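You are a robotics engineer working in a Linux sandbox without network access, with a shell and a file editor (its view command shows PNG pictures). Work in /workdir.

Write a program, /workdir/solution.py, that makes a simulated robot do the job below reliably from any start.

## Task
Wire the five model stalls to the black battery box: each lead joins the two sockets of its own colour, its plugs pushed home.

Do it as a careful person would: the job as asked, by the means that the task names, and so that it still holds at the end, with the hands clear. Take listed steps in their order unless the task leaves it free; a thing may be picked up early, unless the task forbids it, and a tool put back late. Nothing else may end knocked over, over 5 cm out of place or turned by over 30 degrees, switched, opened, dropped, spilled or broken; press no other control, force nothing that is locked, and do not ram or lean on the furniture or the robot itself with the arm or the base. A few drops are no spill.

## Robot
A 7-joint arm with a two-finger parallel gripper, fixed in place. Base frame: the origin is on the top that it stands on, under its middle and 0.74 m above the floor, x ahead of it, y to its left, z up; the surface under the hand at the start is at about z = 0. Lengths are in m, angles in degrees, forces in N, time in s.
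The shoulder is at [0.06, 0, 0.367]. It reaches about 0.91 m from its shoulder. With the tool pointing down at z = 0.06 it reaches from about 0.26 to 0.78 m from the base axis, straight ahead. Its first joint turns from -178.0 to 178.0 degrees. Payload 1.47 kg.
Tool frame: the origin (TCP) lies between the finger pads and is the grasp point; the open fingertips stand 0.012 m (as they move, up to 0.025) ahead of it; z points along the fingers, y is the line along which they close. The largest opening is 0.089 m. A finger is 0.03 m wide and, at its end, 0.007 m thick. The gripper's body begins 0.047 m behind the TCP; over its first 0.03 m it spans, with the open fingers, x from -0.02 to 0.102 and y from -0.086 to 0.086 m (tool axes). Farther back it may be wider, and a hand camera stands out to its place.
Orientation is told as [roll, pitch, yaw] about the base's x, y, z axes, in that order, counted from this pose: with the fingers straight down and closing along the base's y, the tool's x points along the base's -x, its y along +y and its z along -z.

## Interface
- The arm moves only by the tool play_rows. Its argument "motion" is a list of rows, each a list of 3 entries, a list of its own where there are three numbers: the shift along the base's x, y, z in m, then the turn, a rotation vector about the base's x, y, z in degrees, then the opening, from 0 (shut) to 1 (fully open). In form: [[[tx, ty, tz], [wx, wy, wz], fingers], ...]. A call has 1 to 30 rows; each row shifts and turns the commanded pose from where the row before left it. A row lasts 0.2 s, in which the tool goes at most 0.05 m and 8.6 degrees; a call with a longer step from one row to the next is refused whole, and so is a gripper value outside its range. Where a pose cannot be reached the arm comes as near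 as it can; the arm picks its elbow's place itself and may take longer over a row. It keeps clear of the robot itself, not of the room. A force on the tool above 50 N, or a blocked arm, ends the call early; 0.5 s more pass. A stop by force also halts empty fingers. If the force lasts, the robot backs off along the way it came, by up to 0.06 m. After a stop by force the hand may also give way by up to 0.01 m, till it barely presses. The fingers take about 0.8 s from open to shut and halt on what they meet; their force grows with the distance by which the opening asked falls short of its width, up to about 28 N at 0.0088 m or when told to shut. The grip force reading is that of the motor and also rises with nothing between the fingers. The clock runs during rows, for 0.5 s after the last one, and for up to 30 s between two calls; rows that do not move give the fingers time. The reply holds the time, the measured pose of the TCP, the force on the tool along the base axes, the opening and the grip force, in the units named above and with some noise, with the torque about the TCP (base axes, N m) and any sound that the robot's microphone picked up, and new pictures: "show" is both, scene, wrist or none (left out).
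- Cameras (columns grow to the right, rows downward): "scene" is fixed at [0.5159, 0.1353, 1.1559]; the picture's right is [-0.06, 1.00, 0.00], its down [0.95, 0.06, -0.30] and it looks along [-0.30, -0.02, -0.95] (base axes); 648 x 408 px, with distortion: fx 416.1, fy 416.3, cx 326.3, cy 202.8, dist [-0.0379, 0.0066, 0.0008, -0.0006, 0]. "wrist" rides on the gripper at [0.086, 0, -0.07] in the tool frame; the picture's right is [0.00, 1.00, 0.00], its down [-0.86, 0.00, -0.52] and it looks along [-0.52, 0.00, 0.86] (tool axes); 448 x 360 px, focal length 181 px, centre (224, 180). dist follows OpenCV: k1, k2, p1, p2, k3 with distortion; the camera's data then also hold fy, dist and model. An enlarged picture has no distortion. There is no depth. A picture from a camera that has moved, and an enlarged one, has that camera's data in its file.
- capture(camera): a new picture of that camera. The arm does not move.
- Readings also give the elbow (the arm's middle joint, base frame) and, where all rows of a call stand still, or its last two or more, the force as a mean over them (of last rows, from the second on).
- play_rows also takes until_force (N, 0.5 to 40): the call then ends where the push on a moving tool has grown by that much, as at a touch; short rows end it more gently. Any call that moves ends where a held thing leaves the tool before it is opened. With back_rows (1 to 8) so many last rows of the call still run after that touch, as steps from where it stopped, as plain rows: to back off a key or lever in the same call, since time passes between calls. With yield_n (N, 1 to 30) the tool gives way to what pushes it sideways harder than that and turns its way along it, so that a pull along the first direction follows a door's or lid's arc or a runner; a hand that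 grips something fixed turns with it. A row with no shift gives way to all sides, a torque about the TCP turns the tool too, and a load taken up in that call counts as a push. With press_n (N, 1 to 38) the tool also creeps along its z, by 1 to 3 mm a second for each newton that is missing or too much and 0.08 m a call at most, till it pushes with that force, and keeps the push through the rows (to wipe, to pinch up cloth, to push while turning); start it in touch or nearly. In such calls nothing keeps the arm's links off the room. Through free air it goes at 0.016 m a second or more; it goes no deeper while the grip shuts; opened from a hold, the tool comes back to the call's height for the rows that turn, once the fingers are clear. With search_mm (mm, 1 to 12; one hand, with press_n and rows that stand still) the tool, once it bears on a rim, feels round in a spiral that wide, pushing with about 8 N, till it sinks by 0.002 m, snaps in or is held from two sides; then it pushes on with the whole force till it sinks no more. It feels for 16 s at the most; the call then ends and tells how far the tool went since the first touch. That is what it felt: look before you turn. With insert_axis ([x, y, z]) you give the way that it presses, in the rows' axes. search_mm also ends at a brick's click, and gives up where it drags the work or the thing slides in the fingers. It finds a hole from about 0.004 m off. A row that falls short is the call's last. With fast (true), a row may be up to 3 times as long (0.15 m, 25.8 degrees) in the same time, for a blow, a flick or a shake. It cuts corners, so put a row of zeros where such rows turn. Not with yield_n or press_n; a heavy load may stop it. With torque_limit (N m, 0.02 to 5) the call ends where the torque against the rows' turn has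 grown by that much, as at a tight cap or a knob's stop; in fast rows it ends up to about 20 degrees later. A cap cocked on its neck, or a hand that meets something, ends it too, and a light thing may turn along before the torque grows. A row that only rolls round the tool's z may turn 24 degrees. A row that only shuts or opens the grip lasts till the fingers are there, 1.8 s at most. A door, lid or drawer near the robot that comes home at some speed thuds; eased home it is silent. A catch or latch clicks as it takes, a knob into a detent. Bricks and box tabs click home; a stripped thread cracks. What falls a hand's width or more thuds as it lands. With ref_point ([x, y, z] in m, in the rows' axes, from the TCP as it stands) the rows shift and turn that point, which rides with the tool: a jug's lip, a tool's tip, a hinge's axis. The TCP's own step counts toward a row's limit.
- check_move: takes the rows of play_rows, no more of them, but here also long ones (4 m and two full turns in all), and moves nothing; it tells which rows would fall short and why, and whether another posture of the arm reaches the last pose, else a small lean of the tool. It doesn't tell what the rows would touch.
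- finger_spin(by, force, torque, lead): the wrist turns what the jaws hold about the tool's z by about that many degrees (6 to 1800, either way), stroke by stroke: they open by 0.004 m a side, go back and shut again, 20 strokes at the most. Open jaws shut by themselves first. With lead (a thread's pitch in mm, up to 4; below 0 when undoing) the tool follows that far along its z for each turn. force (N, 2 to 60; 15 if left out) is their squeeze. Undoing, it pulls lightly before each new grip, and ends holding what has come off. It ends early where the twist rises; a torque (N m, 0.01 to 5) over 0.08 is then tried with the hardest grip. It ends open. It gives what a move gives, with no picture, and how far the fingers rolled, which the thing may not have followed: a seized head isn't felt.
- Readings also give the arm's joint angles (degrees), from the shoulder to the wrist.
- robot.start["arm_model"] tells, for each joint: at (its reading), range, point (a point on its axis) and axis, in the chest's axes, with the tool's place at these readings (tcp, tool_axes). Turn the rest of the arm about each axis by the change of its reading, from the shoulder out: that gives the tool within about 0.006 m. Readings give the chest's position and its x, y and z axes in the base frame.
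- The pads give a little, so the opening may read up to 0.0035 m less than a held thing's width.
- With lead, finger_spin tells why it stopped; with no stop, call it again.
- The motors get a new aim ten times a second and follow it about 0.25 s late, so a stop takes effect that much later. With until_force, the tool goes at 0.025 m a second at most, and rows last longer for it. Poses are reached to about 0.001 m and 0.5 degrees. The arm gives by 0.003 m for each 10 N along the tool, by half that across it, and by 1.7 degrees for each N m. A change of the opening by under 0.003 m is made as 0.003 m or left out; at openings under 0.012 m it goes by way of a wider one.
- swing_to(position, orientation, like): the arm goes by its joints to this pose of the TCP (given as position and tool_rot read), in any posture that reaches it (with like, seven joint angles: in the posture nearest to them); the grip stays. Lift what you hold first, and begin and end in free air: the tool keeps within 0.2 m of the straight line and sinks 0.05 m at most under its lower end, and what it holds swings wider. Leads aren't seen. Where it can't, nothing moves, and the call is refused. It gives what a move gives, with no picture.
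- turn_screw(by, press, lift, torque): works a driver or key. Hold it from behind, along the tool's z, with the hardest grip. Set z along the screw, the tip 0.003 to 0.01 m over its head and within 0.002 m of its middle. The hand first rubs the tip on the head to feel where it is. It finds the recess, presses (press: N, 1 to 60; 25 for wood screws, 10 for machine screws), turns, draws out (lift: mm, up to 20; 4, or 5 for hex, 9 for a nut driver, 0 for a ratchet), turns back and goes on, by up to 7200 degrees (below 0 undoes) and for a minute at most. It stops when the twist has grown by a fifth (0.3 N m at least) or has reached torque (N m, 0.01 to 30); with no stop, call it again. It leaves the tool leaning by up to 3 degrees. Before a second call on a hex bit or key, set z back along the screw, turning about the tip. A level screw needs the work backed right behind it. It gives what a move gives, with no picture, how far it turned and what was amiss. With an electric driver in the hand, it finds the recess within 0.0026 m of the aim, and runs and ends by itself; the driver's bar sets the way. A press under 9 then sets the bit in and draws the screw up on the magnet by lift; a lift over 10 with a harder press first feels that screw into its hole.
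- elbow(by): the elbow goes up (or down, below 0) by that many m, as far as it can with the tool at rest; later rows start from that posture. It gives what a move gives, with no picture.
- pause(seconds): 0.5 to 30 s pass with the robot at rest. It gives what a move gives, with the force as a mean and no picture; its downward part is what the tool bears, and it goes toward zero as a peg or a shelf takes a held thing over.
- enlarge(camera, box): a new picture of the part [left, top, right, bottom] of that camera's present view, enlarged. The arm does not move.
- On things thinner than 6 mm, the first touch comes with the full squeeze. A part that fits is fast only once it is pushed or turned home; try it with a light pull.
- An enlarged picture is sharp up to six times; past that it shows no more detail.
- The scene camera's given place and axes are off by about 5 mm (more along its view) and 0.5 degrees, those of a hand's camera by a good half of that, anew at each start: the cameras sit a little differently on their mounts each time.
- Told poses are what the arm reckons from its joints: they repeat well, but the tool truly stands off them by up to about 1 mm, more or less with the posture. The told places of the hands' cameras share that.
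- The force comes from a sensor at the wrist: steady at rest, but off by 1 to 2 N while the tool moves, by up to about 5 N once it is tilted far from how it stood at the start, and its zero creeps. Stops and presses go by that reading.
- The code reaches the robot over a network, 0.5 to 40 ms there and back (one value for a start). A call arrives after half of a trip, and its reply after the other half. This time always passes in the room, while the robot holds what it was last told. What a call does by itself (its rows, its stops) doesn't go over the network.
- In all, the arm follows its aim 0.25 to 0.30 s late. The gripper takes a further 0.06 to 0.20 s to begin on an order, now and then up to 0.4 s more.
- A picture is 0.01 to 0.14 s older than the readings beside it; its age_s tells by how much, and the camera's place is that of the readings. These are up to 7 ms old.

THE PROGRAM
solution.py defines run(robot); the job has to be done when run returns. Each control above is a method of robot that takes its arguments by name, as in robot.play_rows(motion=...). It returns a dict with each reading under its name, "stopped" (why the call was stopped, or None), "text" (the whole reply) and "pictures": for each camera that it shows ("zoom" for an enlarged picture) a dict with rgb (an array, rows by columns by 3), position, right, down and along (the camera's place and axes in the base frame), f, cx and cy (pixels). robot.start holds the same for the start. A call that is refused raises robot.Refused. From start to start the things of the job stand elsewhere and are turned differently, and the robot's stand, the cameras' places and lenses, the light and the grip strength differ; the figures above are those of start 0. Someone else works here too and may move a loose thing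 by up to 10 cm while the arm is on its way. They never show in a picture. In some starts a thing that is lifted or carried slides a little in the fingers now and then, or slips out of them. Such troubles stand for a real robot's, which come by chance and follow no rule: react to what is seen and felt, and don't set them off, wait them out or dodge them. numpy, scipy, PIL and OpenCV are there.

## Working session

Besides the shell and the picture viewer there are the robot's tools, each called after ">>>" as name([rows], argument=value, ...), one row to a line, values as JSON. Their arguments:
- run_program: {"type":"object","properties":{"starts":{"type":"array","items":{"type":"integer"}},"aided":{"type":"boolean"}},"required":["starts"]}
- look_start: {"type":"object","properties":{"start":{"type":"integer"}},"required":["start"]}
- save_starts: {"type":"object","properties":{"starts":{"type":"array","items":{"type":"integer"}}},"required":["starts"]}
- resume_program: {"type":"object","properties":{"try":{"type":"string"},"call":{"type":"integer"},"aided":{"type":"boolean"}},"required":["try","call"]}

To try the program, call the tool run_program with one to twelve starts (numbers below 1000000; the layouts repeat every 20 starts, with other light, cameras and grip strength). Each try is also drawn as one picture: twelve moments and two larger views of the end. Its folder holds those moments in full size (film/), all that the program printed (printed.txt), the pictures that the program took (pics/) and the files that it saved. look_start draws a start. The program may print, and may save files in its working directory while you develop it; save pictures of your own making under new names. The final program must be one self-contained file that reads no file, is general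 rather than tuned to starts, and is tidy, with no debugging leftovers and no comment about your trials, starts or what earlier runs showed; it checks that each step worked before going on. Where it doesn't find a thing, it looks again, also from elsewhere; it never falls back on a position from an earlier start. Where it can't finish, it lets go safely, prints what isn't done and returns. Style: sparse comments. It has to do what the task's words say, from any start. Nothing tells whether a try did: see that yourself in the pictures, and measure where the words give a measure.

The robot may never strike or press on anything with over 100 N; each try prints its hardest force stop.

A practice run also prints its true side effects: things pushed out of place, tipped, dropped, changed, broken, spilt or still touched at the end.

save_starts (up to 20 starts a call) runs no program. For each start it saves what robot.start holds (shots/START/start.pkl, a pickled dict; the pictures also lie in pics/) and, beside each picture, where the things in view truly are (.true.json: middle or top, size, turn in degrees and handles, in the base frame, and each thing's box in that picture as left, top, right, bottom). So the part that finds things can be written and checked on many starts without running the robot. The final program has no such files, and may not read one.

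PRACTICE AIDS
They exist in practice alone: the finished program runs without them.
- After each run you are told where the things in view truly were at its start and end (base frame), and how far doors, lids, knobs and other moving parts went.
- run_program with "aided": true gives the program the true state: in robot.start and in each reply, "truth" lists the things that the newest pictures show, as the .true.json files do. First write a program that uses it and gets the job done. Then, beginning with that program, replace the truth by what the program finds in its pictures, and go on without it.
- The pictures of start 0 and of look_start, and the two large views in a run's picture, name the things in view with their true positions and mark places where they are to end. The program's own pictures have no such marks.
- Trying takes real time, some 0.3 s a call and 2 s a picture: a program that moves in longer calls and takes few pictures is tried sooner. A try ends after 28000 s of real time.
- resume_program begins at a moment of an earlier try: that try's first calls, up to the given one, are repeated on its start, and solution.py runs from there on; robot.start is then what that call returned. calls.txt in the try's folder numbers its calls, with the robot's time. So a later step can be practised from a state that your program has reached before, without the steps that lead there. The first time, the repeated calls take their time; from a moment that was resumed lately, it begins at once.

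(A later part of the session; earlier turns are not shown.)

View /workdir/v/a.png

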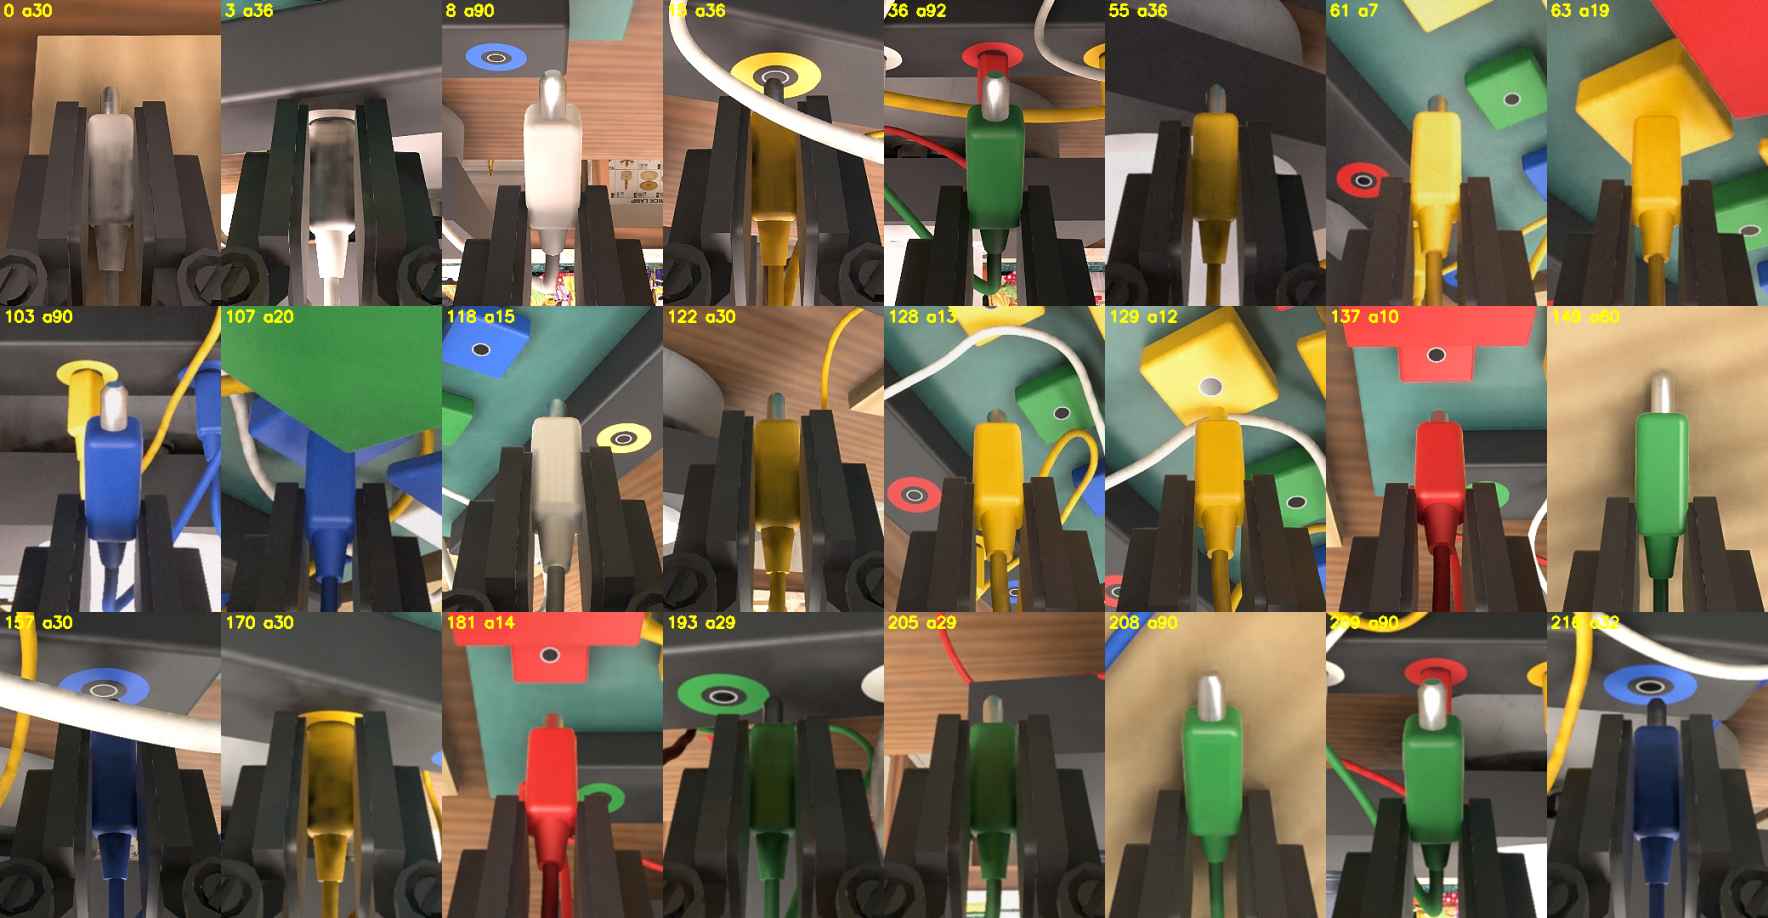

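```bash
cd /workdir && ls && wc -l src/*.py && cat src/job.py
```

```text
base.py
build.py
devlib.py
ed.py
exp1.py
exp2.py
exp3.py
exp4.py
exp5.py
exp6.py
exp7.py
exp8.py
exp9.py
fin.py
geo.py
hd.py
ins.py
lg.py
mont.py
order.txt
ov.py
pics
piv.py
rep.py
runs
sh.py
shots
sim
solution.py
src
src_v1
src_v2
start0
t1.py
t10.py
t11.py
t12.py
t13.py
t14.py
t15.py
t16.py
t2.py
t3.py
t4.py
t5.py
t6.py
t7.py
t8.py
t9.py
t_col.py
t_kin.py
topview.py
tr.py
v
   89 src/arm.py
   66 src/dev.py
  645 src/job.py
  116 src/kin.py
  101 src/plug.py
  195 src/see.py
  126 src/world.py
 1338 total


HIGH = 0.25
FLY = 0.56
CORD = 0.33
DEPTH = 0.01
HOVER = 0.065
OPEN_WIDTH = 0.024
FINGER_END = 0.0248
EAVE = np.array([0.0435, 0.0, 0.069])

# How a plug sits in the hand: its middle in the tool frame, and its pin's angle from the tool's z toward x.
Hold = namedtuple("Hold", "centre angle")


def pin_axis(angle):
    return np.array([np.sin(np.radians(angle)), 0.0, np.cos(np.radians(angle))])


def full_hold(angle):
    """The deepest hold in which the fingers just clear both the ground and the socket's face."""
    sin, _, cos = along = pin_axis(angle)
    return Hold(0.0245 * UP - (0.0095 - 0.015 * sin) * along - (0.015 * cos - 0.0053) * pin_axis(angle + 90), angle)


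def corner_hold(angle):
    """The plug's rear end pinched in the fingers' corner, where a push on the pin can turn it."""
    return Hold(np.array([0.008, 0.0, 0.0195]) + 0.013 * pin_axis(angle), angle)


def swing_of(plug):
    return np.degrees(np.arccos(-plug.axis[2]))


def hand_pose(hold, plug):
    """Where the hand is when it holds a plug that lies so: place and turn."""
    turn = tool_axes(bearing(plug.axis), swing_of(plug) - hold.angle)
    return plug.centre - turn @ hold.centre, turn


def over_socket(hold, hole, side, height):
    """The hand's pose when the pin is upright, with its tip that high over the hole."""
    turn = tool_axes(side, -hold.angle)
    return hole + (TIP + height) * UP - turn @ hold.centre, turn


def lifted(place, z):
    place = np.array(place)
    place[..., 2] = np.maximum(place[..., 2], z)
    return place


def station(place, side, lean):
    """A stop on a held plug's way: its middle, and the hand's side and lean."""
    return np.r_[place, side, lean]


def windings(first):
    """A way's first station, counted so that the hand turns to the front one way round or the other."""
    return [station(first[:3], first[3] % 360 - wind, first[4]) for wind in (0, 360)]


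class Job:
    def __init__(self, robot):
        self.robot = robot
        self.arm = Arm(robot)
        self.mount = np.zeros(6)
        self.wide = View(robot.start["pictures"]["wrist"], self.arm.tcp, self.arm.axes, self.arm.opening, self.mount)
        self.shut_hand, self.open_hand = hand_points(0.018), hand_points(OPEN_WIDTH)
        self.pose = self.terrain = self.hold = None
        self.sockets, self.seated = {}, set()
        self.loose = {colour: [] for colour in COLOURS}
        self.cords, self.expected = {}, {}

    # Moving and looking

    def rise(self):
        arm = self.arm
        for _ in range(3):
            if arm.place[2] > HIGH - 0.005 or arm.line(lifted(arm.place, HIGH)):
                return
            arm.line(arm.place + 0.03 * (UP + unit(arm.place * [1, 1, 0])))
        raise Stuck("the hand cannot be raised")

    def goto(self, place, turn, q):
        """Takes the empty hand up, across by the joints and down again."""
        arm = self.arm
        self.rise()
        top = lifted(place, HIGH)
        q = arm.kin.follow(q[None], top[None], turn[None], 12)[0][0]
        if not arm.swing(top, turn, q):
            middle = arm.kin.forward(0.5 * (arm.q + q)[None])
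            arm.swing(lifted(middle[0][0], HIGH + 0.1), middle[1][0], 0.5 * (arm.q + q))
            if not arm.swing(top, turn, q):
                return False
        return top[2] == place[2] or arm.line(place)

    def put_camera(self, spot, sides, lean, offset=0.0):
        """Brings the hand camera `offset` from the spot, toward the easiest of these sides."""
        sides = np.array(sides, float)
        turns = tool_axes(sides, lean)
        places = spot + offset * heading(sides) - turns @ LENS
        q, cost = self.arm.kin.postures(places, turns)
        cost += 0.25 * np.abs(q - self.arm.q).max(2)
        cost += 20 * np.clip(0.26 - np.linalg.norm((places - 0.25 * turns[:, :, 2])[:, :2] - [0.06, 0], axis=1), 0, 1)
        if self.terrain:
            cost += [np.inf if self.terrain.sink(self.open_hand, p, t)[0] > -0.03 else 0 for p, t in zip(places, turns)]
        for k in np.argsort(cost.min(0))[:4]:
            if np.isfinite(cost[:, k].min()) and self.goto(places[k], turns[k], q[cost[:, k].argmin(), k]):
                return
        raise Stuck("the camera cannot be brought there")

    def view(self, around=None, zoom=1.0):
        arm, wide = self.arm, self.wide
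        if around is None:
            picture = self.robot.capture(camera="wrist")["pictures"]["wrist"]
        else:
            size = np.array(wide.rgb.shape[1::-1])
            box = np.round(size / zoom)
            middle = wide.project(wide.tcp + wide.tool @ arm.axes.T @ (around - arm.tcp))
            corner = np.clip(np.round(middle - box / 2), 0, size - box)
            picture = self.robot.enlarge(camera="wrist", box=[int(x) for x in (*corner, *(corner + box))])
            picture = picture["pictures"]["zoom"]
        return View(picture, arm.tcp, arm.axes, arm.opening, self.mount)

    def stereo(self, around, zoom, afresh=False):
        """Two enlarged views of a place, a hand's length apart: aslant, or `afresh` from above and another side."""
        arm = self.arm
        arm.set_width(0.0887)
        if afresh:
            sides = side_and_lean(arm.turn)[0] + np.array([-120, -90, -60, 60, 90, 120])
            self.put_camera(np.array([*around[:2], 0.36]), sides, 16.0, 0.02)
        else:
            self.put_camera(np.array([*around[:2], 0.34]), np.arange(-165, 180, 30), 0.0, 0.12)
        middle, views = arm.place.copy(), []
        for way in (-1, 1):
            arm.line(middle + way * 0.08 * arm.turn[:, 1])
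            views.append(self.view(np.array([*around[:2], 0.02]), zoom))
        return views

    # The model

    def holes(self):
        return placed(HOLES, self.pose)

    def redraw(self, but=None):
        self.terrain.build(self.pose, self.seated, [p for plugs in self.loose.values() for p in plugs if p is not but])

    def survey(self):
        views = []
        for spot, sides, lean in (((0.28, 0.14, 0.43), (120, 135), 31), ((0.4, 0.27, 0.46), (65, 80), 40),
                                  ((0.4, -0.27, 0.46), (-65, -80), 40), ((0.28, -0.1, 0.43), (-120, -135), 31)):
            self.put_camera(np.array(spot), sides, lean)
            views.append(self.view())
        self.pose, score = find_model(views)
        log('model', self.pose, score)  # DEV
        if score < 0.35:
            raise Stuck("the model is not to be seen")
        self.terrain = Terrain(views, self.pose)
        return views

    def calibrate(self, views):
        """Finds the camera's true mount and the model's exact pose from the sockets."""
        middle = placed(np.array([-0.03, 0, 0.03]), self.pose)
        for side in (-75, 75):
            self.put_camera(middle + 0.11 * heading(side) + 0.29 * UP, (side - 15, side, side + 15), 0.0)
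            views.append(self.view(middle, 1.8))
        sights = sight_holes(views, self.pose, 0.012)
        if len(sights) < 15:
            raise Stuck("too few sockets are seen")

        def residual(x):
            for view in views:
                view.set_mount(x[:6])
            weights = [[1 / max(0.0003, 0.3 * v.depth(middle) / v.f)] for v, _, _ in sights]
            return np.r_[(misses(sights, placed(HOLES, x[6:])) * weights).ravel(), x[:3] / 0.003, x[3:6] / 0.005]

        x = least_squares(residual, np.r_[self.mount, self.pose], loss="soft_l1", x_scale=0.001).x
        log('calibrate', len(sights), x, np.percentile(np.abs(residual(x)), [50, 90, 100]))  # DEV
        self.mount, self.pose = x[:6], x[6:]
        for view in views + [self.wide]:
            view.set_mount(self.mount)
        rings = self.holes()[:, None] + 0.0095 * heading(np.arange(0.0, 360.0, 20.0))
        shares = np.array([plan_view(views, lambda v: v.tints[c], rings).mean(1) for c in COLOURS])
        box, stall = (linear_sum_assignment(-shares[:, k:k + 5])[1] + k for k in (0, 5))
        self.sockets = {c: (int(b), int(s)) for c, b, s in zip(COLOURS, box, stall)}
        log('sockets', self.sockets)  # DEV

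    def track(self, views, reach=0.008):
        """Corrects the model's pose by the empty sockets in the views; gives the ones that were seen."""
        sights = sight_holes(views, self.pose, reach, self.seated)
        if sights:
            def residual(x):
                weights = [[1 / (0.003 * v.depth(self.holes()[k]))] for v, k, _ in sights]
                return np.r_[(misses(sights, placed(HOLES, x)) * weights).ravel(), (x - self.pose) / [0.004, 0.004, 0.02]]

            pose = least_squares(residual, self.pose, loss="cauchy", x_scale=[1, 1, 10]).x
            good = np.linalg.norm(misses(sights, placed(HOLES, pose)), axis=1) < 0.0015
            log('track', [k for _, k, _ in sights], good.sum(), ((pose - self.pose) * 1000).round(1), model_error(pose))  # DEV
            self.pose = pose
            sights = [s for s, ok in zip(sights, good) if ok]
        return sights

    # Loose plugs

    def usable(self, view, colour):
        """The part of a view in which this colour can only belong to a loose lead."""
        mask = view.clear.copy()
        box, stall = self.sockets[colour]
        y = HOLES[stall, 1]
        parts = [HOLES[box] + 0.0135 * heading(np.arange(0.0, 360.0, 30.0)),
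                 HOLES[stall] + corners((-0.018, 0.018), (-0.018, 0.018), (-0.012, 0.001)),
                 corners((0.043, 0.06), (y - 0.028, y + 0.028), (0.016, 0.04)),
                 corners((0.042,), (y - 0.031, y + 0.031), (0.064, 0.072)).tolist()
                 + corners((0.102,), (y - 0.031, y + 0.031), (0.075, 0.084)).tolist()]
        parts += [HOLES[k] + corners((-0.009, 0.009), (-0.009, 0.009), (0, 0.036)) for k in (box, stall)
                  if k in self.seated]
        if colour == "white":
            parts.append(corners((0.044, 0.06), (-0.155, 0.155), (0.016, 0.04)))
        for part in parts:
            pixels = np.clip(view.project(placed(np.array(part), self.pose)), -5000, 5000)
            cv2.fillConvexPoly(mask, cv2.convexHull(np.int32(np.round(pixels))), 0.0)
        return mask

    def plugs_in(self, views, colour, around):
        """Notes where the views show a lead's loose plugs and its cord."""
        plugs = find_plugs(views, colour, [self.usable(v, colour) for v in views], around, 0.24)
        plugs = [p for p in plugs if self.terrain.at(self.terrain.clutter, p.centre) < 0.035]
        log('plugs', colour, [(p.centre.round(3), round(bearing(p.axis)), round(np.degrees(p.axis[2])), round(p.match, 2), plug_error(colour, p)) for p in plugs])  # DEV
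        if plugs:
            self.loose[colour] = [self.settled(p) for p in plugs[:len(self.empty(colour))]]
            self.expected[colour] = middle = np.mean([p.centre for p in self.loose[colour]], 0)
            points = grid(middle[:2] - 0.22, middle[:2] + 0.22, 0.002, BOARD + 0.002)
            self.cords[colour] = points[np.min([v.sample(v.tints[colour], points) for v in views], 0) > 0.5]
        return bool(plugs)

    def settled(self, plug, height=0.005, slope=0.2):
        """The plug laid flat on the ground, if it was seen so within that height and slope."""
        ground = self.terrain.at(self.terrain.ground, plug.centre + np.outer([-0.013, 0, 0.013], plug.axis))
        if np.ptp(ground) == 0 and -1.4 < (plug.centre[2] - ground[0] - 0.006) / height < 0.6 and abs(plug.axis[2]) < slope:
            return Plug(np.array([*plug.centre[:2], ground[0] + 0.006]), heading(bearing(plug.axis)), plug.match)
        return plug

    def empty(self, colour):
        return [k for k in self.sockets[colour] if k not in self.seated]

    def anchor(self, colour):
        """Where the cord leaves the plug that is home already, if one is."""
        for k in self.sockets[colour]:
            if k in self.seated:
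                return self.holes()[k] + 0.04 * UP
        return None

    def find(self, colour):
        """Looks for the loose plugs of a lead where they should be, then farther afield."""
        aims = [self.expected[colour]] * 2 if colour in self.expected else []
        aims += list(placed(np.array([[0, y, 0] for y in (0, 0.25, -0.25)] + [[0.17, y, 0] for y in (0.17, -0.17)]
                                     + [[0, 0.42, 0], [0, -0.42, 0]]), self.pose))
        for n, aim in enumerate(aims):
            try:
                views = self.stereo(aim, 2.0 if n == 0 else 1.6, afresh=n > 0)
            except Stuck:
                continue
            if self.plugs_in(views, colour, aim):
                return self.loose[colour]
        raise Stuck(f"no loose {colour} plug is to be seen")

    # Planning

    def grasps(self, plug, hold):
        """The clear and reachable postures in which to take a plug so, with their costs."""
        place, turn = hand_pose(hold, plug)
        hard, soft = self.terrain.sink(self.open_hand, place, turn)
        log('grasp', round(hold.angle), np.round(side_and_lean(turn)), round(hard, 4), round(soft, 3))  # DEV
        if hard > 0.003:
            return []
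        up = np.linspace(place, lifted(place, HIGH), 4)[:, None]
        q, cost = self.arm.kin.postures(place[None], turn[None])
        best_by_wind = {q[k, 0, 6] > 0: q[k, 0] for k in np.argsort(-cost[:, 0]) if np.isfinite(cost[k, 0])}
        found = []
        for posture in best_by_wind.values():
            strain = self.arm.kin.track(posture, up, np.tile(turn, (4, 1, 1, 1)))[1][0]
            if np.isfinite(strain):
                found.append((0.5 * strain + min(soft, 2) + 400 * max(hard, 0), posture))
        return found

    def ranked(self, q, hold, ways):
        """Of some ways (cost, stations), the clear and reachable ones, best first: cost and the hand's poses."""
        if not ways:
            return []
        stations = np.array([way[1] for way in ways]).transpose(1, 0, 2)
        steps = np.concatenate([np.linspace(a, b, 5)[1:] for a, b in zip(stations, stations[1:])])
        turns = tool_axes(steps[..., 3], steps[..., 4])
        places = steps[..., :3] - turns @ hold.centre
        cost = np.array([way[0] for way in ways]) + 0.5 * self.arm.kin.track(q, places, turns)[1]
        found = [(cost[k], list(zip(places[:, k], turns[:, k]))) for k in np.argsort(cost) if np.isfinite(cost[k])]
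        found = [way for way in found[:12]
                 if all(self.terrain.sink(self.shut_hand[::3], *pose)[0] < -0.002 for pose in way[1][3:])]
        log('ways', len(ways), [(round(c, 1), np.round(side_and_lean(p[-1][1]))) for c, p in found[:2]], 'best', cost.min().round(1))  # DEV
< truncated lines 364-431 >
...start, q)[:1] if extra + cost < most else []:
                        if extra + cost + more < most:
                            best, most = (plug, hold, q), extra + cost + more
        if best is None:
            raise Stuck(f"the {colour} plug lies out of the fingers' reach")
        self.redraw(but=best[0])
        log('PLAN', best[0].centre.round(3), round(best[1].angle), np.degrees(best[2]).round(), round(most, 1))  # DEV
        return best

    # Handling

    def here(self):
        arm = self.arm
        return station(arm.place + arm.turn @ self.hold.centre, *side_and_lean(arm.turn))

    def sight(self, colour, plug, hold, q):
        """Brings the open hand over a plug and measures its pose from two close views."""
        arm = self.arm
        place, turn = hand_pose(hold, plug)
        for height in (0.06, 0.09, 0.12, 0.16):
            back = (0.02 + height) * turn[:, 2] * [-0.6, -0.6, 0] * (hold.angle < 56)
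            spots = [place + height * UP + back + way * 0.04 * turn[:, 1] for way in (-1, 1)]
            if all(self.terrain.sink(self.open_hand, spot, turn)[0] < -0.015 for spot in spots):
                break
        arm.set_width(OPEN_WIDTH)
        if not self.goto(place + height * UP, turn, q):
            raise Stuck(f"the hand cannot be brought over the {colour} plug")
        patches = []
        for spot in spots:
            if arm.line(spot):
                view = self.view(plug.centre, 2.5)
                patches.append(Patch(view, view.tints[colour], self.usable(view, colour), plug.centre))
        if not arm.line(place + height * UP) or not patches:
            raise Stuck(f"the hand was stopped over the {colour} plug")
        seen = fit_plug(patches, plug.centre, plug.axis, blurs=(0.006, 0.003, 0.0012))
        log('SIGHT', ((seen.centre - plug.centre) * 1000).round(1), round(wrap(bearing(seen.axis) - bearing(plug.axis))), 'slope', round(90 - swing_of(seen)), round(seen.match, 2), plug_error(colour, seen))  # DEV
        if seen.match < 0.4:
            raise Stuck(f"the {colour} plug is no longer where it was seen")
        return self.settled(seen, 0.002, 0.08)

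    def pick(self, colour, plug, hold, q):
        """Comes down on a plug, feels for the ground and shuts."""
        arm = self.arm
        seen = self.sight(colour, plug, hold, q)
        if hold.angle > 56:
            hold = corner_hold(hold.angle + swing_of(seen) - swing_of(plug))
        place, turn = hand_pose(hold, seen)
        hard = self.terrain.sink(self.open_hand, place, turn)[0]
        low = place + np.clip(hard, 0, 0.002) * UP
        if hard > 0.005:
            self.loose[colour] = [seen]
            raise Stuck(f"there is no room round the {colour} plug")
        if not arm.play([(low + z * UP, turn) for z in (0.045, 0.018)], step=0.02):
            raise Stuck(f"the hand was stopped over the {colour} plug")
        touched = not arm.line(low - 0.003 * UP, step=0.003, until_force=3)
        arm.line(arm.place + 0.0008 * UP if touched else low)
        log('touch', touched, ((arm.tcp - place) * 1000).round(1))  # DEV
        if not 0.0095 < arm.fingers(0.0) < 0.0135:
            raise Stuck(f"the fingers missed the {colour} plug")
        self.hold = hold._replace(centre=hold.centre - (arm.tcp[2] - place[2]) * turn[2])
        self.measure(colour)

    def measure(self, colour):
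        """Sees how the plug sits in the fingers."""
        arm = self.arm
        if arm.opening < 0.009:
            raise Stuck(f"the {colour} plug slipped out of the fingers")
        view = self.view(arm.tcp + arm.axes @ (self.hold.centre + 0.003 * pin_axis(self.hold.angle)), 3.3)
        self.hold = true_hold(self, colour, view)  # DEV

    def follow(self, colour, ways, gently):
        """Runs along the best way that is in the arm's reach; `gently` stops where the cord pulls."""
        arm = self.arm
        for _, poses in ways[:6]:
            if arm.in_reach(poses):
                done = arm.feel_along(poses) if gently else arm.play(poses)
                if arm.opening < 0.009:
                    raise Stuck(f"the {colour} plug slipped out of the fingers")
                if not done:
                    raise Stuck(f"the arm was held back on its way with the {colour} plug")
                return
        raise Stuck(f"the arm finds no way with the {colour} plug")

    def check_model(self, around):
        if not self.track([self.view(around, 1.6)]):
            if not self.track([self.view()], 0.02):
                log('LOST MODEL')  # DEV

    def tip_down(self, colour, goal):
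        """Turns the plug in the fingers till it points nearly along them, by pushing its pin against a roof's edge."""
        arm = self.arm
        self.check_model(self.holes()[self.sockets[colour][1]])
        edge, out, lean = self.over_eave(colour), heading(self.front()), -40.0

        def pose(angle, lean, gap, below):
            """The pin's end stands `gap` before the edge and that far below it, the plug turned to `angle`."""
            turn = tool_axes(self.front(), lean)
            pivot = self.hold.centre - 0.0135 * pin_axis(self.hold.angle)
            return edge - gap * out - below * UP - turn @ (pivot + 0.034 * pin_axis(angle)), turn

        while lean < -20 and self.terrain.sink(self.shut_hand, *pose(self.hold.angle, lean, -0.01, 0))[0] > 0.05:
            lean += 5
        for _ in range(3):
            lean = max(lean, 10 - self.hold.angle)
            above = pose(self.hold.angle, lean, 0.009, -0.03)
            way = [self.here(), station(above[0] + above[1] @ self.hold.centre, self.front(), lean)]
            self.follow(colour, self.ranked(arm.q, self.hold, [(0, way)]), True)
            self.measure(colour)
            if not arm.feel_along([pose(self.hold.angle, lean, 0.009, below) for below in (-0.02, 0.007)]):
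                raise Stuck(f"the {colour} plug met something before the roof")
            arc = np.linspace([self.hold.angle, lean, 0.0025, 0.007], [goal - 7, -1 - goal, 0.0025, 0.003], 6)
            arm.play([pose(*step) for step in arc], step=0.003, until_force=9)
            log('PIVOT', arm.state['ft_force'], arm.state['stopped'] is not None)  # DEV
            self.hold = Hold(self.hold.centre + 0.0135 * (pin_axis(goal) - pin_axis(self.hold.angle)), goal)
            arm.play([(arm.place - 0.005 * out + z * UP, arm.turn) for z in (0, 0.03)], step=0.008)
            self.measure(colour)
            if self.hold.angle < goal + 14:
                return
        raise Stuck(f"the {colour} plug would not turn in the fingers")

    def approach(self, colour, socket):
        """From over the roof's edge to over a socket, the camera turned the way the cord runs."""
        box, stall = self.sockets[colour]
        best = 60 * np.sign(HOLES[stall, 1] - HOLES[box, 1] + 1e-6) if socket == stall else -30 * np.sign(HOLES[box, 1])
        start, end = self.here(), self.holes()[socket] + (TIP + HOVER) * UP
        top = station(lifted(start[:3], end[2]), *start[3:])
        ways = [(cost, [start, top, station(end, side, -self.hold.angle)])
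                for cost, side in self.clear_sides(self.hold, socket, best)]
        self.follow(colour, self.ranked(self.arm.q, self.hold, ways), True)

    def push_home(self, touch):
        """Feels the pin into the hole and pushes till the plug has snapped in and goes no farther."""
        arm = self.arm
        arm.heard = ""
        arm.line(touch - 0.006 * UP, step=0.002, until_force=6)
        log('contact', ((arm.tcp - touch) * 1000).round(1), arm.heard)  # DEV
        if arm.tcp[2] > touch[2] - 0.002:
            reply = arm.still(10, press_n=10, search_mm=4, insert_axis=[0, 0, -1])
            arm.rebase()
            log('SEARCH', ((arm.tcp - touch) * 1000).round(1), arm.heard, str(reply["stopped"])[:90])  # DEV
            if arm.tcp[2] > touch[2] - 0.0025 or np.linalg.norm((arm.tcp - touch)[:2]) > 0.006:
                return False
        force = 20
        while force < 40:
            before, snapped = arm.tcp[2], "snap" in arm.heard
            arm.line(np.array([*arm.place[:2], touch[2] - 0.014 - force / 4000]), step=0.001, until_force=force)
            arm.rebase()
            log('push', force, ((arm.tcp - touch) * 1000).round(1), arm.heard)  # DEV
            if snapped and before - arm.tcp[2] < 0.0007:
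                return True
            force += 2 if "snap" in arm.heard else 8
        return "snap" in arm.heard

    def plug_in(self, colour, socket):
        """From high over the socket; true if the plug is home, else the hand is up again with it."""
        arm = self.arm
        side = side_and_lean(arm.turn)[0]
        self.check_model(self.holes()[socket])
        hover = over_socket(self.hold, self.holes()[socket], side, HOVER)
        if np.linalg.norm(hover[0] - arm.place) > 0.004:
            if not arm.feel_along([hover]):
                raise Stuck("the hand was stopped over the socket")
            self.check_model(self.holes()[socket])
        self.measure(colour)
        touch, turn = over_socket(self.hold, self.holes()[socket], side, 0.0)
        way = [touch + HOVER * UP, touch + 0.012 * UP]
        if socket < 5 and self.seated:
            # Circling on the way down sheds the cords that lie over the socket.
            turns = np.arange(0.0, 2300.0, 60.0)
            axis = touch + np.maximum(0.003, HOVER - turns / 30000)[:, None] * UP
            way[1:] = [next((p for p in middle + np.outer([0.016, 0.011, 0.006], heading(a))
                             if self.terrain.sink(self.shut_hand, p, turn)[0] < -0.001), middle)
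                       for middle, a in zip(axis, turns)]
            way.append(touch + 0.003 * UP)
        if not arm.play([(place, turn) for place in way], step=0.02):
            raise Stuck("the hand was stopped over the socket")
        self.measure(colour)
        touch, turn = over_socket(self.hold, self.holes()[socket], side, 0.0)
        arm.line(touch + 0.004 * UP, turn)
        home = self.push_home(touch)
        self.measure(colour)  # DEV
        if not home:
            arm.line(touch + HOVER * UP, step=0.004)
        return home

    def withdraw(self):
        """Opens, and draws the hand back along its fingers and up, minding the cords."""
        arm = self.arm
        arm.fingers(0.02)
        self.hold = None
        back = arm.place - 0.07 * arm.turn[:, 2]
        if not arm.feel_along([(back, arm.turn)]):
            log('HOOKED', arm.state['ft_force'])  # DEV
        self.view(arm.tcp + 0.1 * arm.turn[:, 2], 3.5)  # DEV
        if not arm.feel_along([(lifted(back, HIGH), arm.turn)]):
            log('HOOKED', arm.state['ft_force'])  # DEV
            self.robot.enlarge(camera='scene', box=[130, 120, 500, 340])  # DEV

    def put_down(self, colour):
        """Lays the held plug down beside the model."""
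        arm, start = self.arm, self.here()
        if start[2] < 0.05:
            return
        ways, out = [], self.trail_side(colour, start[:3])
        for n, (ahead, lean) in enumerate(((0.03, 20), (0.08, 20), (0.03, 0), (0.08, 0))):
            spot = placed(np.array([ahead, 0.28 * out, 0.0]), self.pose)
            spot[2] = self.terrain.at(self.terrain.hard, spot) + 0.045
            hand = self.front() + 70 * out, min(lean, 90 - self.hold.angle)
            ways += [(n + abs(first[3] - hand[0]) / 100, [first, station(lifted(first[:3], 0.2), *first[3:]),
                                                         station(lifted(spot, 0.2), *hand), station(spot, *hand)])
                     for first in windings(start)]
        self.follow(colour, self.ranked(arm.q, self.hold, ways), True)
        arm.line(arm.place - 0.05 * UP, step=0.004, until_force=2.5)
        self.expected[colour] = arm.tcp * [1, 1, 0]

    def step(self, colour):
        """Takes one loose plug of a lead to its socket: the first to the box, the second to the stall."""
        socket, anchor = min(self.empty(colour)), self.anchor(colour)
        self.pick(colour, *self.plan(colour, self.find(colour)))
        start = self.here()
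        self.loose[colour] = []
        self.expected[colour] = placed(np.array([0.03, 0.29 * self.trail_side(colour, start[:3]), 0]), self.pose)
        self.follow(colour, self.carries(colour, self.hold, start, self.arm.q), anchor is not None)
        if self.hold.angle > 56:
            self.tip_down(colour, 15.0 if socket >= 5 else 28.0)
            self.approach(colour, socket)
        if not (self.plug_in(colour, socket) or self.plug_in(colour, socket)):
            raise Stuck(f"the {colour} plug did not go home")
        self.seated.add(socket)
        self.hold = None

    def order(self):
        """Nearest leads first, so that none is dragged over another; those that cross the model come last."""
        across = {c: unplaced(self.expected[c], self.pose)[1] if c in self.expected else 1.0 for c in COLOURS}
        return sorted(COLOURS, key=lambda c: (across[c] * HOLES[self.sockets[c][0], 1] < 0, abs(across[c])))

    def work(self):
        self.calibrate(self.survey())
        for board in sorted(self.terrain.boards, key=lambda b: -b[:, 1].mean()):
            middle = np.array([*board.mean(0), 0.0])
            for afresh in (False, True):
                views = self.stereo(middle, 1.6, afresh)
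                for colour in COLOURS:
                    if len(self.loose[colour]) < 2:
                        self.plugs_in(views, colour, middle)
                here = [c for c in self.expected if np.linalg.norm(self.expected[c] - middle) < 0.2]
                if len(here) >= round(cv2.contourArea(np.float32(board)) / 0.025):
                    break
        for colour in self.order():
            tries = 0
            while self.empty(colour) and tries < 3:
                log('=====', colour, self.empty(colour), self.arm.state['time'])  # DEV
                try:
                    self.step(colour)
                except Stuck as trouble:
                    tries += 1
                    print(trouble)
                    log('STUCK', trouble)  # DEV
                    self.robot.enlarge(camera='scene', box=[130, 120, 500, 340])  # DEV
                    if self.hold and self.arm.opening > 0.009:
                        try:
                            self.put_down(colour)
                        except Stuck as trouble:
                            log('STUCK2', trouble)  # DEV
                            print(trouble)
                if self.arm.place[2] < HIGH - 0.005 or self.arm.grip == 0:
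                    self.withdraw()


def run(robot):
    robot = Spy(robot)  # DEV
    job = Job(robot)
    try:  # DEV
        job.work()  # DEV
    except Exception:  # DEV
        import traceback; log('CRASH', traceback.format_exc())  # DEV
    job.stereo(np.array([*job.pose[:2], 0]), 1.8)  # DEV
    final_log(job)  # DEV
    print("seated", len(job.seated))
```

```bash
cd /workdir && cat src/kin.py src/arm.py
```

```text
from collections import namedtuple

import numpy as np
import cv2
from scipy.optimize import least_squares, linear_sum_assignment
from scipy.spatial import cKDTree
from scipy.spatial.transform import Rotation

UP = np.array([0.0, 0.0, 1.0])
TOOL_DOWN = np.diag([-1.0, 1.0, -1.0])
POLE = np.array([-0.10, 0.168])


def unit(v):
    return v / np.linalg.norm(v, axis=-1, keepdims=True)


def heading(deg):
    a = np.radians(deg)
    return np.stack([np.cos(a), np.sin(a), np.zeros_like(a)], -1)


def bearing(v):
    return np.degrees(np.arctan2(v[..., 1], v[..., 0]))


def wrap(deg):
    return (deg + 180.0) % 360.0 - 180.0


def tool_axes(side, lean):
    """Hand with its camera toward the bearing `side`, the fingers swung that way by `lean`."""
    angles = np.stack(np.broadcast_arrays(lean, side - 180.0), -1)
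    turns = Rotation.from_euler("yz", angles.reshape(-1, 2), degrees=True).as_matrix() @ TOOL_DOWN
    return turns.reshape(angles.shape[:-1] + (3, 3))


def side_and_lean(turn):
    side = bearing(np.cross(UP, turn[:, 1]))
    return side, np.degrees(np.arctan2(turn[:, 2] @ heading(side), -turn[2, 2]))


class Kinematics:
    def __init__(self, start):
        model = start["arm_model"]
        chest = np.array(start["chest position"])
        self.zero = np.radians(model["at"])
        self.low, self.high = np.radians(model["range"]).T
        self.points = np.array(model["point"]) + chest
        self.axes = unit(np.array(model["axis"]))
        self.tcp = np.array(model["tcp"]) + chest
        self.tool = np.array(model["tool_axes"]).T
        self.skew = np.array([np.cross(np.eye(3), a) for a in self.axes])

    def forward(self, q):
        n = len(q)
        rot, shift = np.tile(np.eye(3), (n, 1, 1)), np.zeros((n, 3))
        points, axes = np.empty((n, 7, 3)), np.empty((n, 7, 3))
        for j in range(7):
            points[:, j] = rot @ self.points[j] + shift
            axes[:, j] = rot @ self.axes[j]
            a = (q[:, j] - self.zero[j])[:, None, None]
            k = self.skew[j]
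            rot = rot @ (np.eye(3) + np.sin(a) * k + (1 - np.cos(a)) * (k @ k))
            shift = points[:, j] - rot @ self.points[j]
        return rot @ self.tcp + shift, rot @ self.tool, points, axes

    def follow(self, q, places, turns, rounds, settle=0.0):
        """Joints near q that reach the poses, and by how much they miss."""
        for k in range(rounds + 1):
            tcp, rot, points, axes = self.forward(q)
            twist = Rotation.from_matrix(turns @ rot.transpose(0, 2, 1)).as_rotvec()
            error = np.hstack([places - tcp, 0.2 * twist])
            if k == rounds:
                return q, np.linalg.norm(error, axis=1)
            jac = np.concatenate([np.cross(axes, tcp[:, None] - points), 0.2 * axes], 2)
            room = np.minimum(q - self.low, self.high - q)
            drift = 0.5 * np.sign(self.low + self.high - 2 * q) * np.clip(0.15 - room, 0, None)
            drift[:, 2] -= settle * q[:, 2] * (k < rounds - 3)
            weighted = np.clip(room / 0.1, 0.05, 1.0)[:, :, None] * jac
            gram = jac.transpose(0, 2, 1) @ weighted + 2e-5 * np.eye(6)
            rest = error - np.einsum("nji,nj->ni", jac, drift)
            step = (weighted @ np.linalg.solve(gram, rest[:, :, None]))[:, :, 0] + drift
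            step /= np.maximum(1.0, np.abs(step).max(1, keepdims=True) / 0.3)
            q = np.clip(q + step, self.low + 0.01, self.high - 0.01)

    def postures(self, places, turns):
        """Elbow-up postures for each pose, with the last joint wound three ways, and their costs."""
        wrist = places - 0.25 * turns[:, :, 2]
        out = bearing(wrist - self.points[0])
        last = wrap(out - bearing(np.cross(UP, turns[:, :, 1])))
        seeds = np.tile([0.0, 20.0, 0.0, 130.0, 0.0, 60.0, 0.0], (3, len(places), 1))
        seeds[:, :, 0] = out
        seeds[:, :, 6] = np.clip([last, last - 360.0, last + 360.0], -160, 160)
        q, miss = self.follow(np.radians(seeds.reshape(-1, 7)), np.tile(places, (3, 1)),
                              np.tile(turns, (3, 1, 1)), 30, settle=0.15)
        return q.reshape(3, -1, 7), np.where(miss < 0.001, self.strain(q), np.inf).reshape(3, -1)

    def track(self, q, places, turns):
        """Follows several ways at once (steps by ways); gives the last joints and the worst cost of each."""
        q, cost = np.tile(q, (places.shape[1], 1)), 0.0
        for place, turn in zip(places, turns):
            q, miss = self.follow(q, place, turn, 6, settle=0.1)
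            cost = np.maximum(cost, np.where(miss < 0.002, self.strain(q), np.inf))
        return q, cost

    def strain(self, q):
        """How awkward a posture is: elbow out or near the pole, joints folded, stretched or near their ends."""
        deg, joints = np.degrees(q), self.forward(q)[2]
        across = unit(np.cross(joints[:, 4] - joints[:, 0], UP))
        elbow_out = np.einsum("ni,ni->n", joints[:, 3] - joints[:, 0], across)
        to_pole = np.linalg.norm(joints[:, 2:, :2] - POLE, axis=2).min(1)
        excess = [np.abs(elbow_out) / 0.18, np.abs(deg[:, 4]) / 120, (deg[:, 3] - 150) / 12, (22 - deg[:, 5]) / 15,
                  (np.abs(deg[:, 6]) - 160) / 15, (0.15 - to_pole) / 0.02]
        self.parts = np.clip(excess, 0, None) ** 2  # DEV
        return np.sum(np.clip(excess, 0, None) ** 2, 0)


class Stuck(Exception):
    """A step did not go as it should."""


class Arm:
    """Keeps the commanded pose and turns poses into rows."""

    def __init__(self, robot):
        self.robot = robot
        self.kin = Kinematics(robot.start)
        self.grip, self.heard = 1.0, ""
        self.note(robot.start)
        self.rebase()

    def note(self, reply):
        self.state = reply
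        self.q = np.radians(reply["joint angles"])
        self.tcp = np.array(reply["position"])
        self.axes = Rotation.from_euler("xyz", reply["tool_rot"], degrees=True).as_matrix() @ TOOL_DOWN
        self.opening = reply["opening"]
        self.heard += str(reply.get("heard") or "")
        return reply

    def rebase(self):
        self.place, self.turn = self.tcp.copy(), self.axes.copy()

    def rows(self, poses, step, swing):
        rows = []
        place, turn = self.place, self.turn
        for next_place, next_turn in poses:
            shift = next_place - place
            twist = Rotation.from_matrix(next_turn @ turn.T).as_rotvec(degrees=True)
            n = int(max(1, np.ceil(np.linalg.norm(shift) / step), np.ceil(np.linalg.norm(twist) / swing)))
            rows += [[(shift / n).tolist(), (twist / n).tolist(), self.grip]] * n
            place, turn = next_place, next_turn
        return rows

    def in_reach(self, poses):
        try:
            return not self.robot.check_move(motion=self.rows(poses, 1.0, 90.0)).get("would fall short")
        except self.robot.Refused:
            return False

    def play(self, poses, step=0.035, **options):
        """Runs through the poses; true if the last one was reached without a stop."""
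        rows = self.rows(poses, step, 7.0)
        for k in range(0, len(rows), 30):
            if self.note(self.robot.play_rows(motion=rows[k:k + 30], **options))["stopped"]:
                self.rebase()
                return False
        self.place, self.turn = np.array(poses[-1][0]), poses[-1][1]
        off = Rotation.from_matrix(self.turn @ self.axes.T).magnitude()
        if np.linalg.norm(self.place - self.tcp) > 0.008 or off > 0.05:
            self.rebase()
            return False
        return True

    def feel_along(self, poses, force=3.5):
        """Goes slowly through the poses; false where something holds the hand back twice over."""
        return all(self.play([pose], until_force=force) or self.play([pose], until_force=force) for pose in poses)

    def line(self, place, turn=None, **options):
        return self.play([(np.asarray(place, float), self.turn if turn is None else turn)], **options)

    def still(self, rows=1, **options):
        return self.note(self.robot.play_rows(motion=[[[0, 0, 0], [0, 0, 0], self.grip]] * rows, **options))

    def set_width(self, width):
        """The opening for the rows to come."""
        self.grip = float(np.clip(width / 0.0887, 0.0, 1.0))

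    def fingers(self, width):
        self.set_width(width)
        return self.still()["opening"]

    def swing(self, place, turn, q):
        angles = Rotation.from_matrix(turn @ TOOL_DOWN).as_euler("xyz", degrees=True)
        try:
            self.note(self.robot.swing_to(position=place.tolist(), orientation=angles.tolist(),
                                          like=np.degrees(q).tolist()))
        except self.robot.Refused:
            return False
        self.rebase()
        if self.state["stopped"] or np.linalg.norm(self.tcp - place) > 0.004:
            return False
        self.place, self.turn = place.copy(), turn
        return True
```

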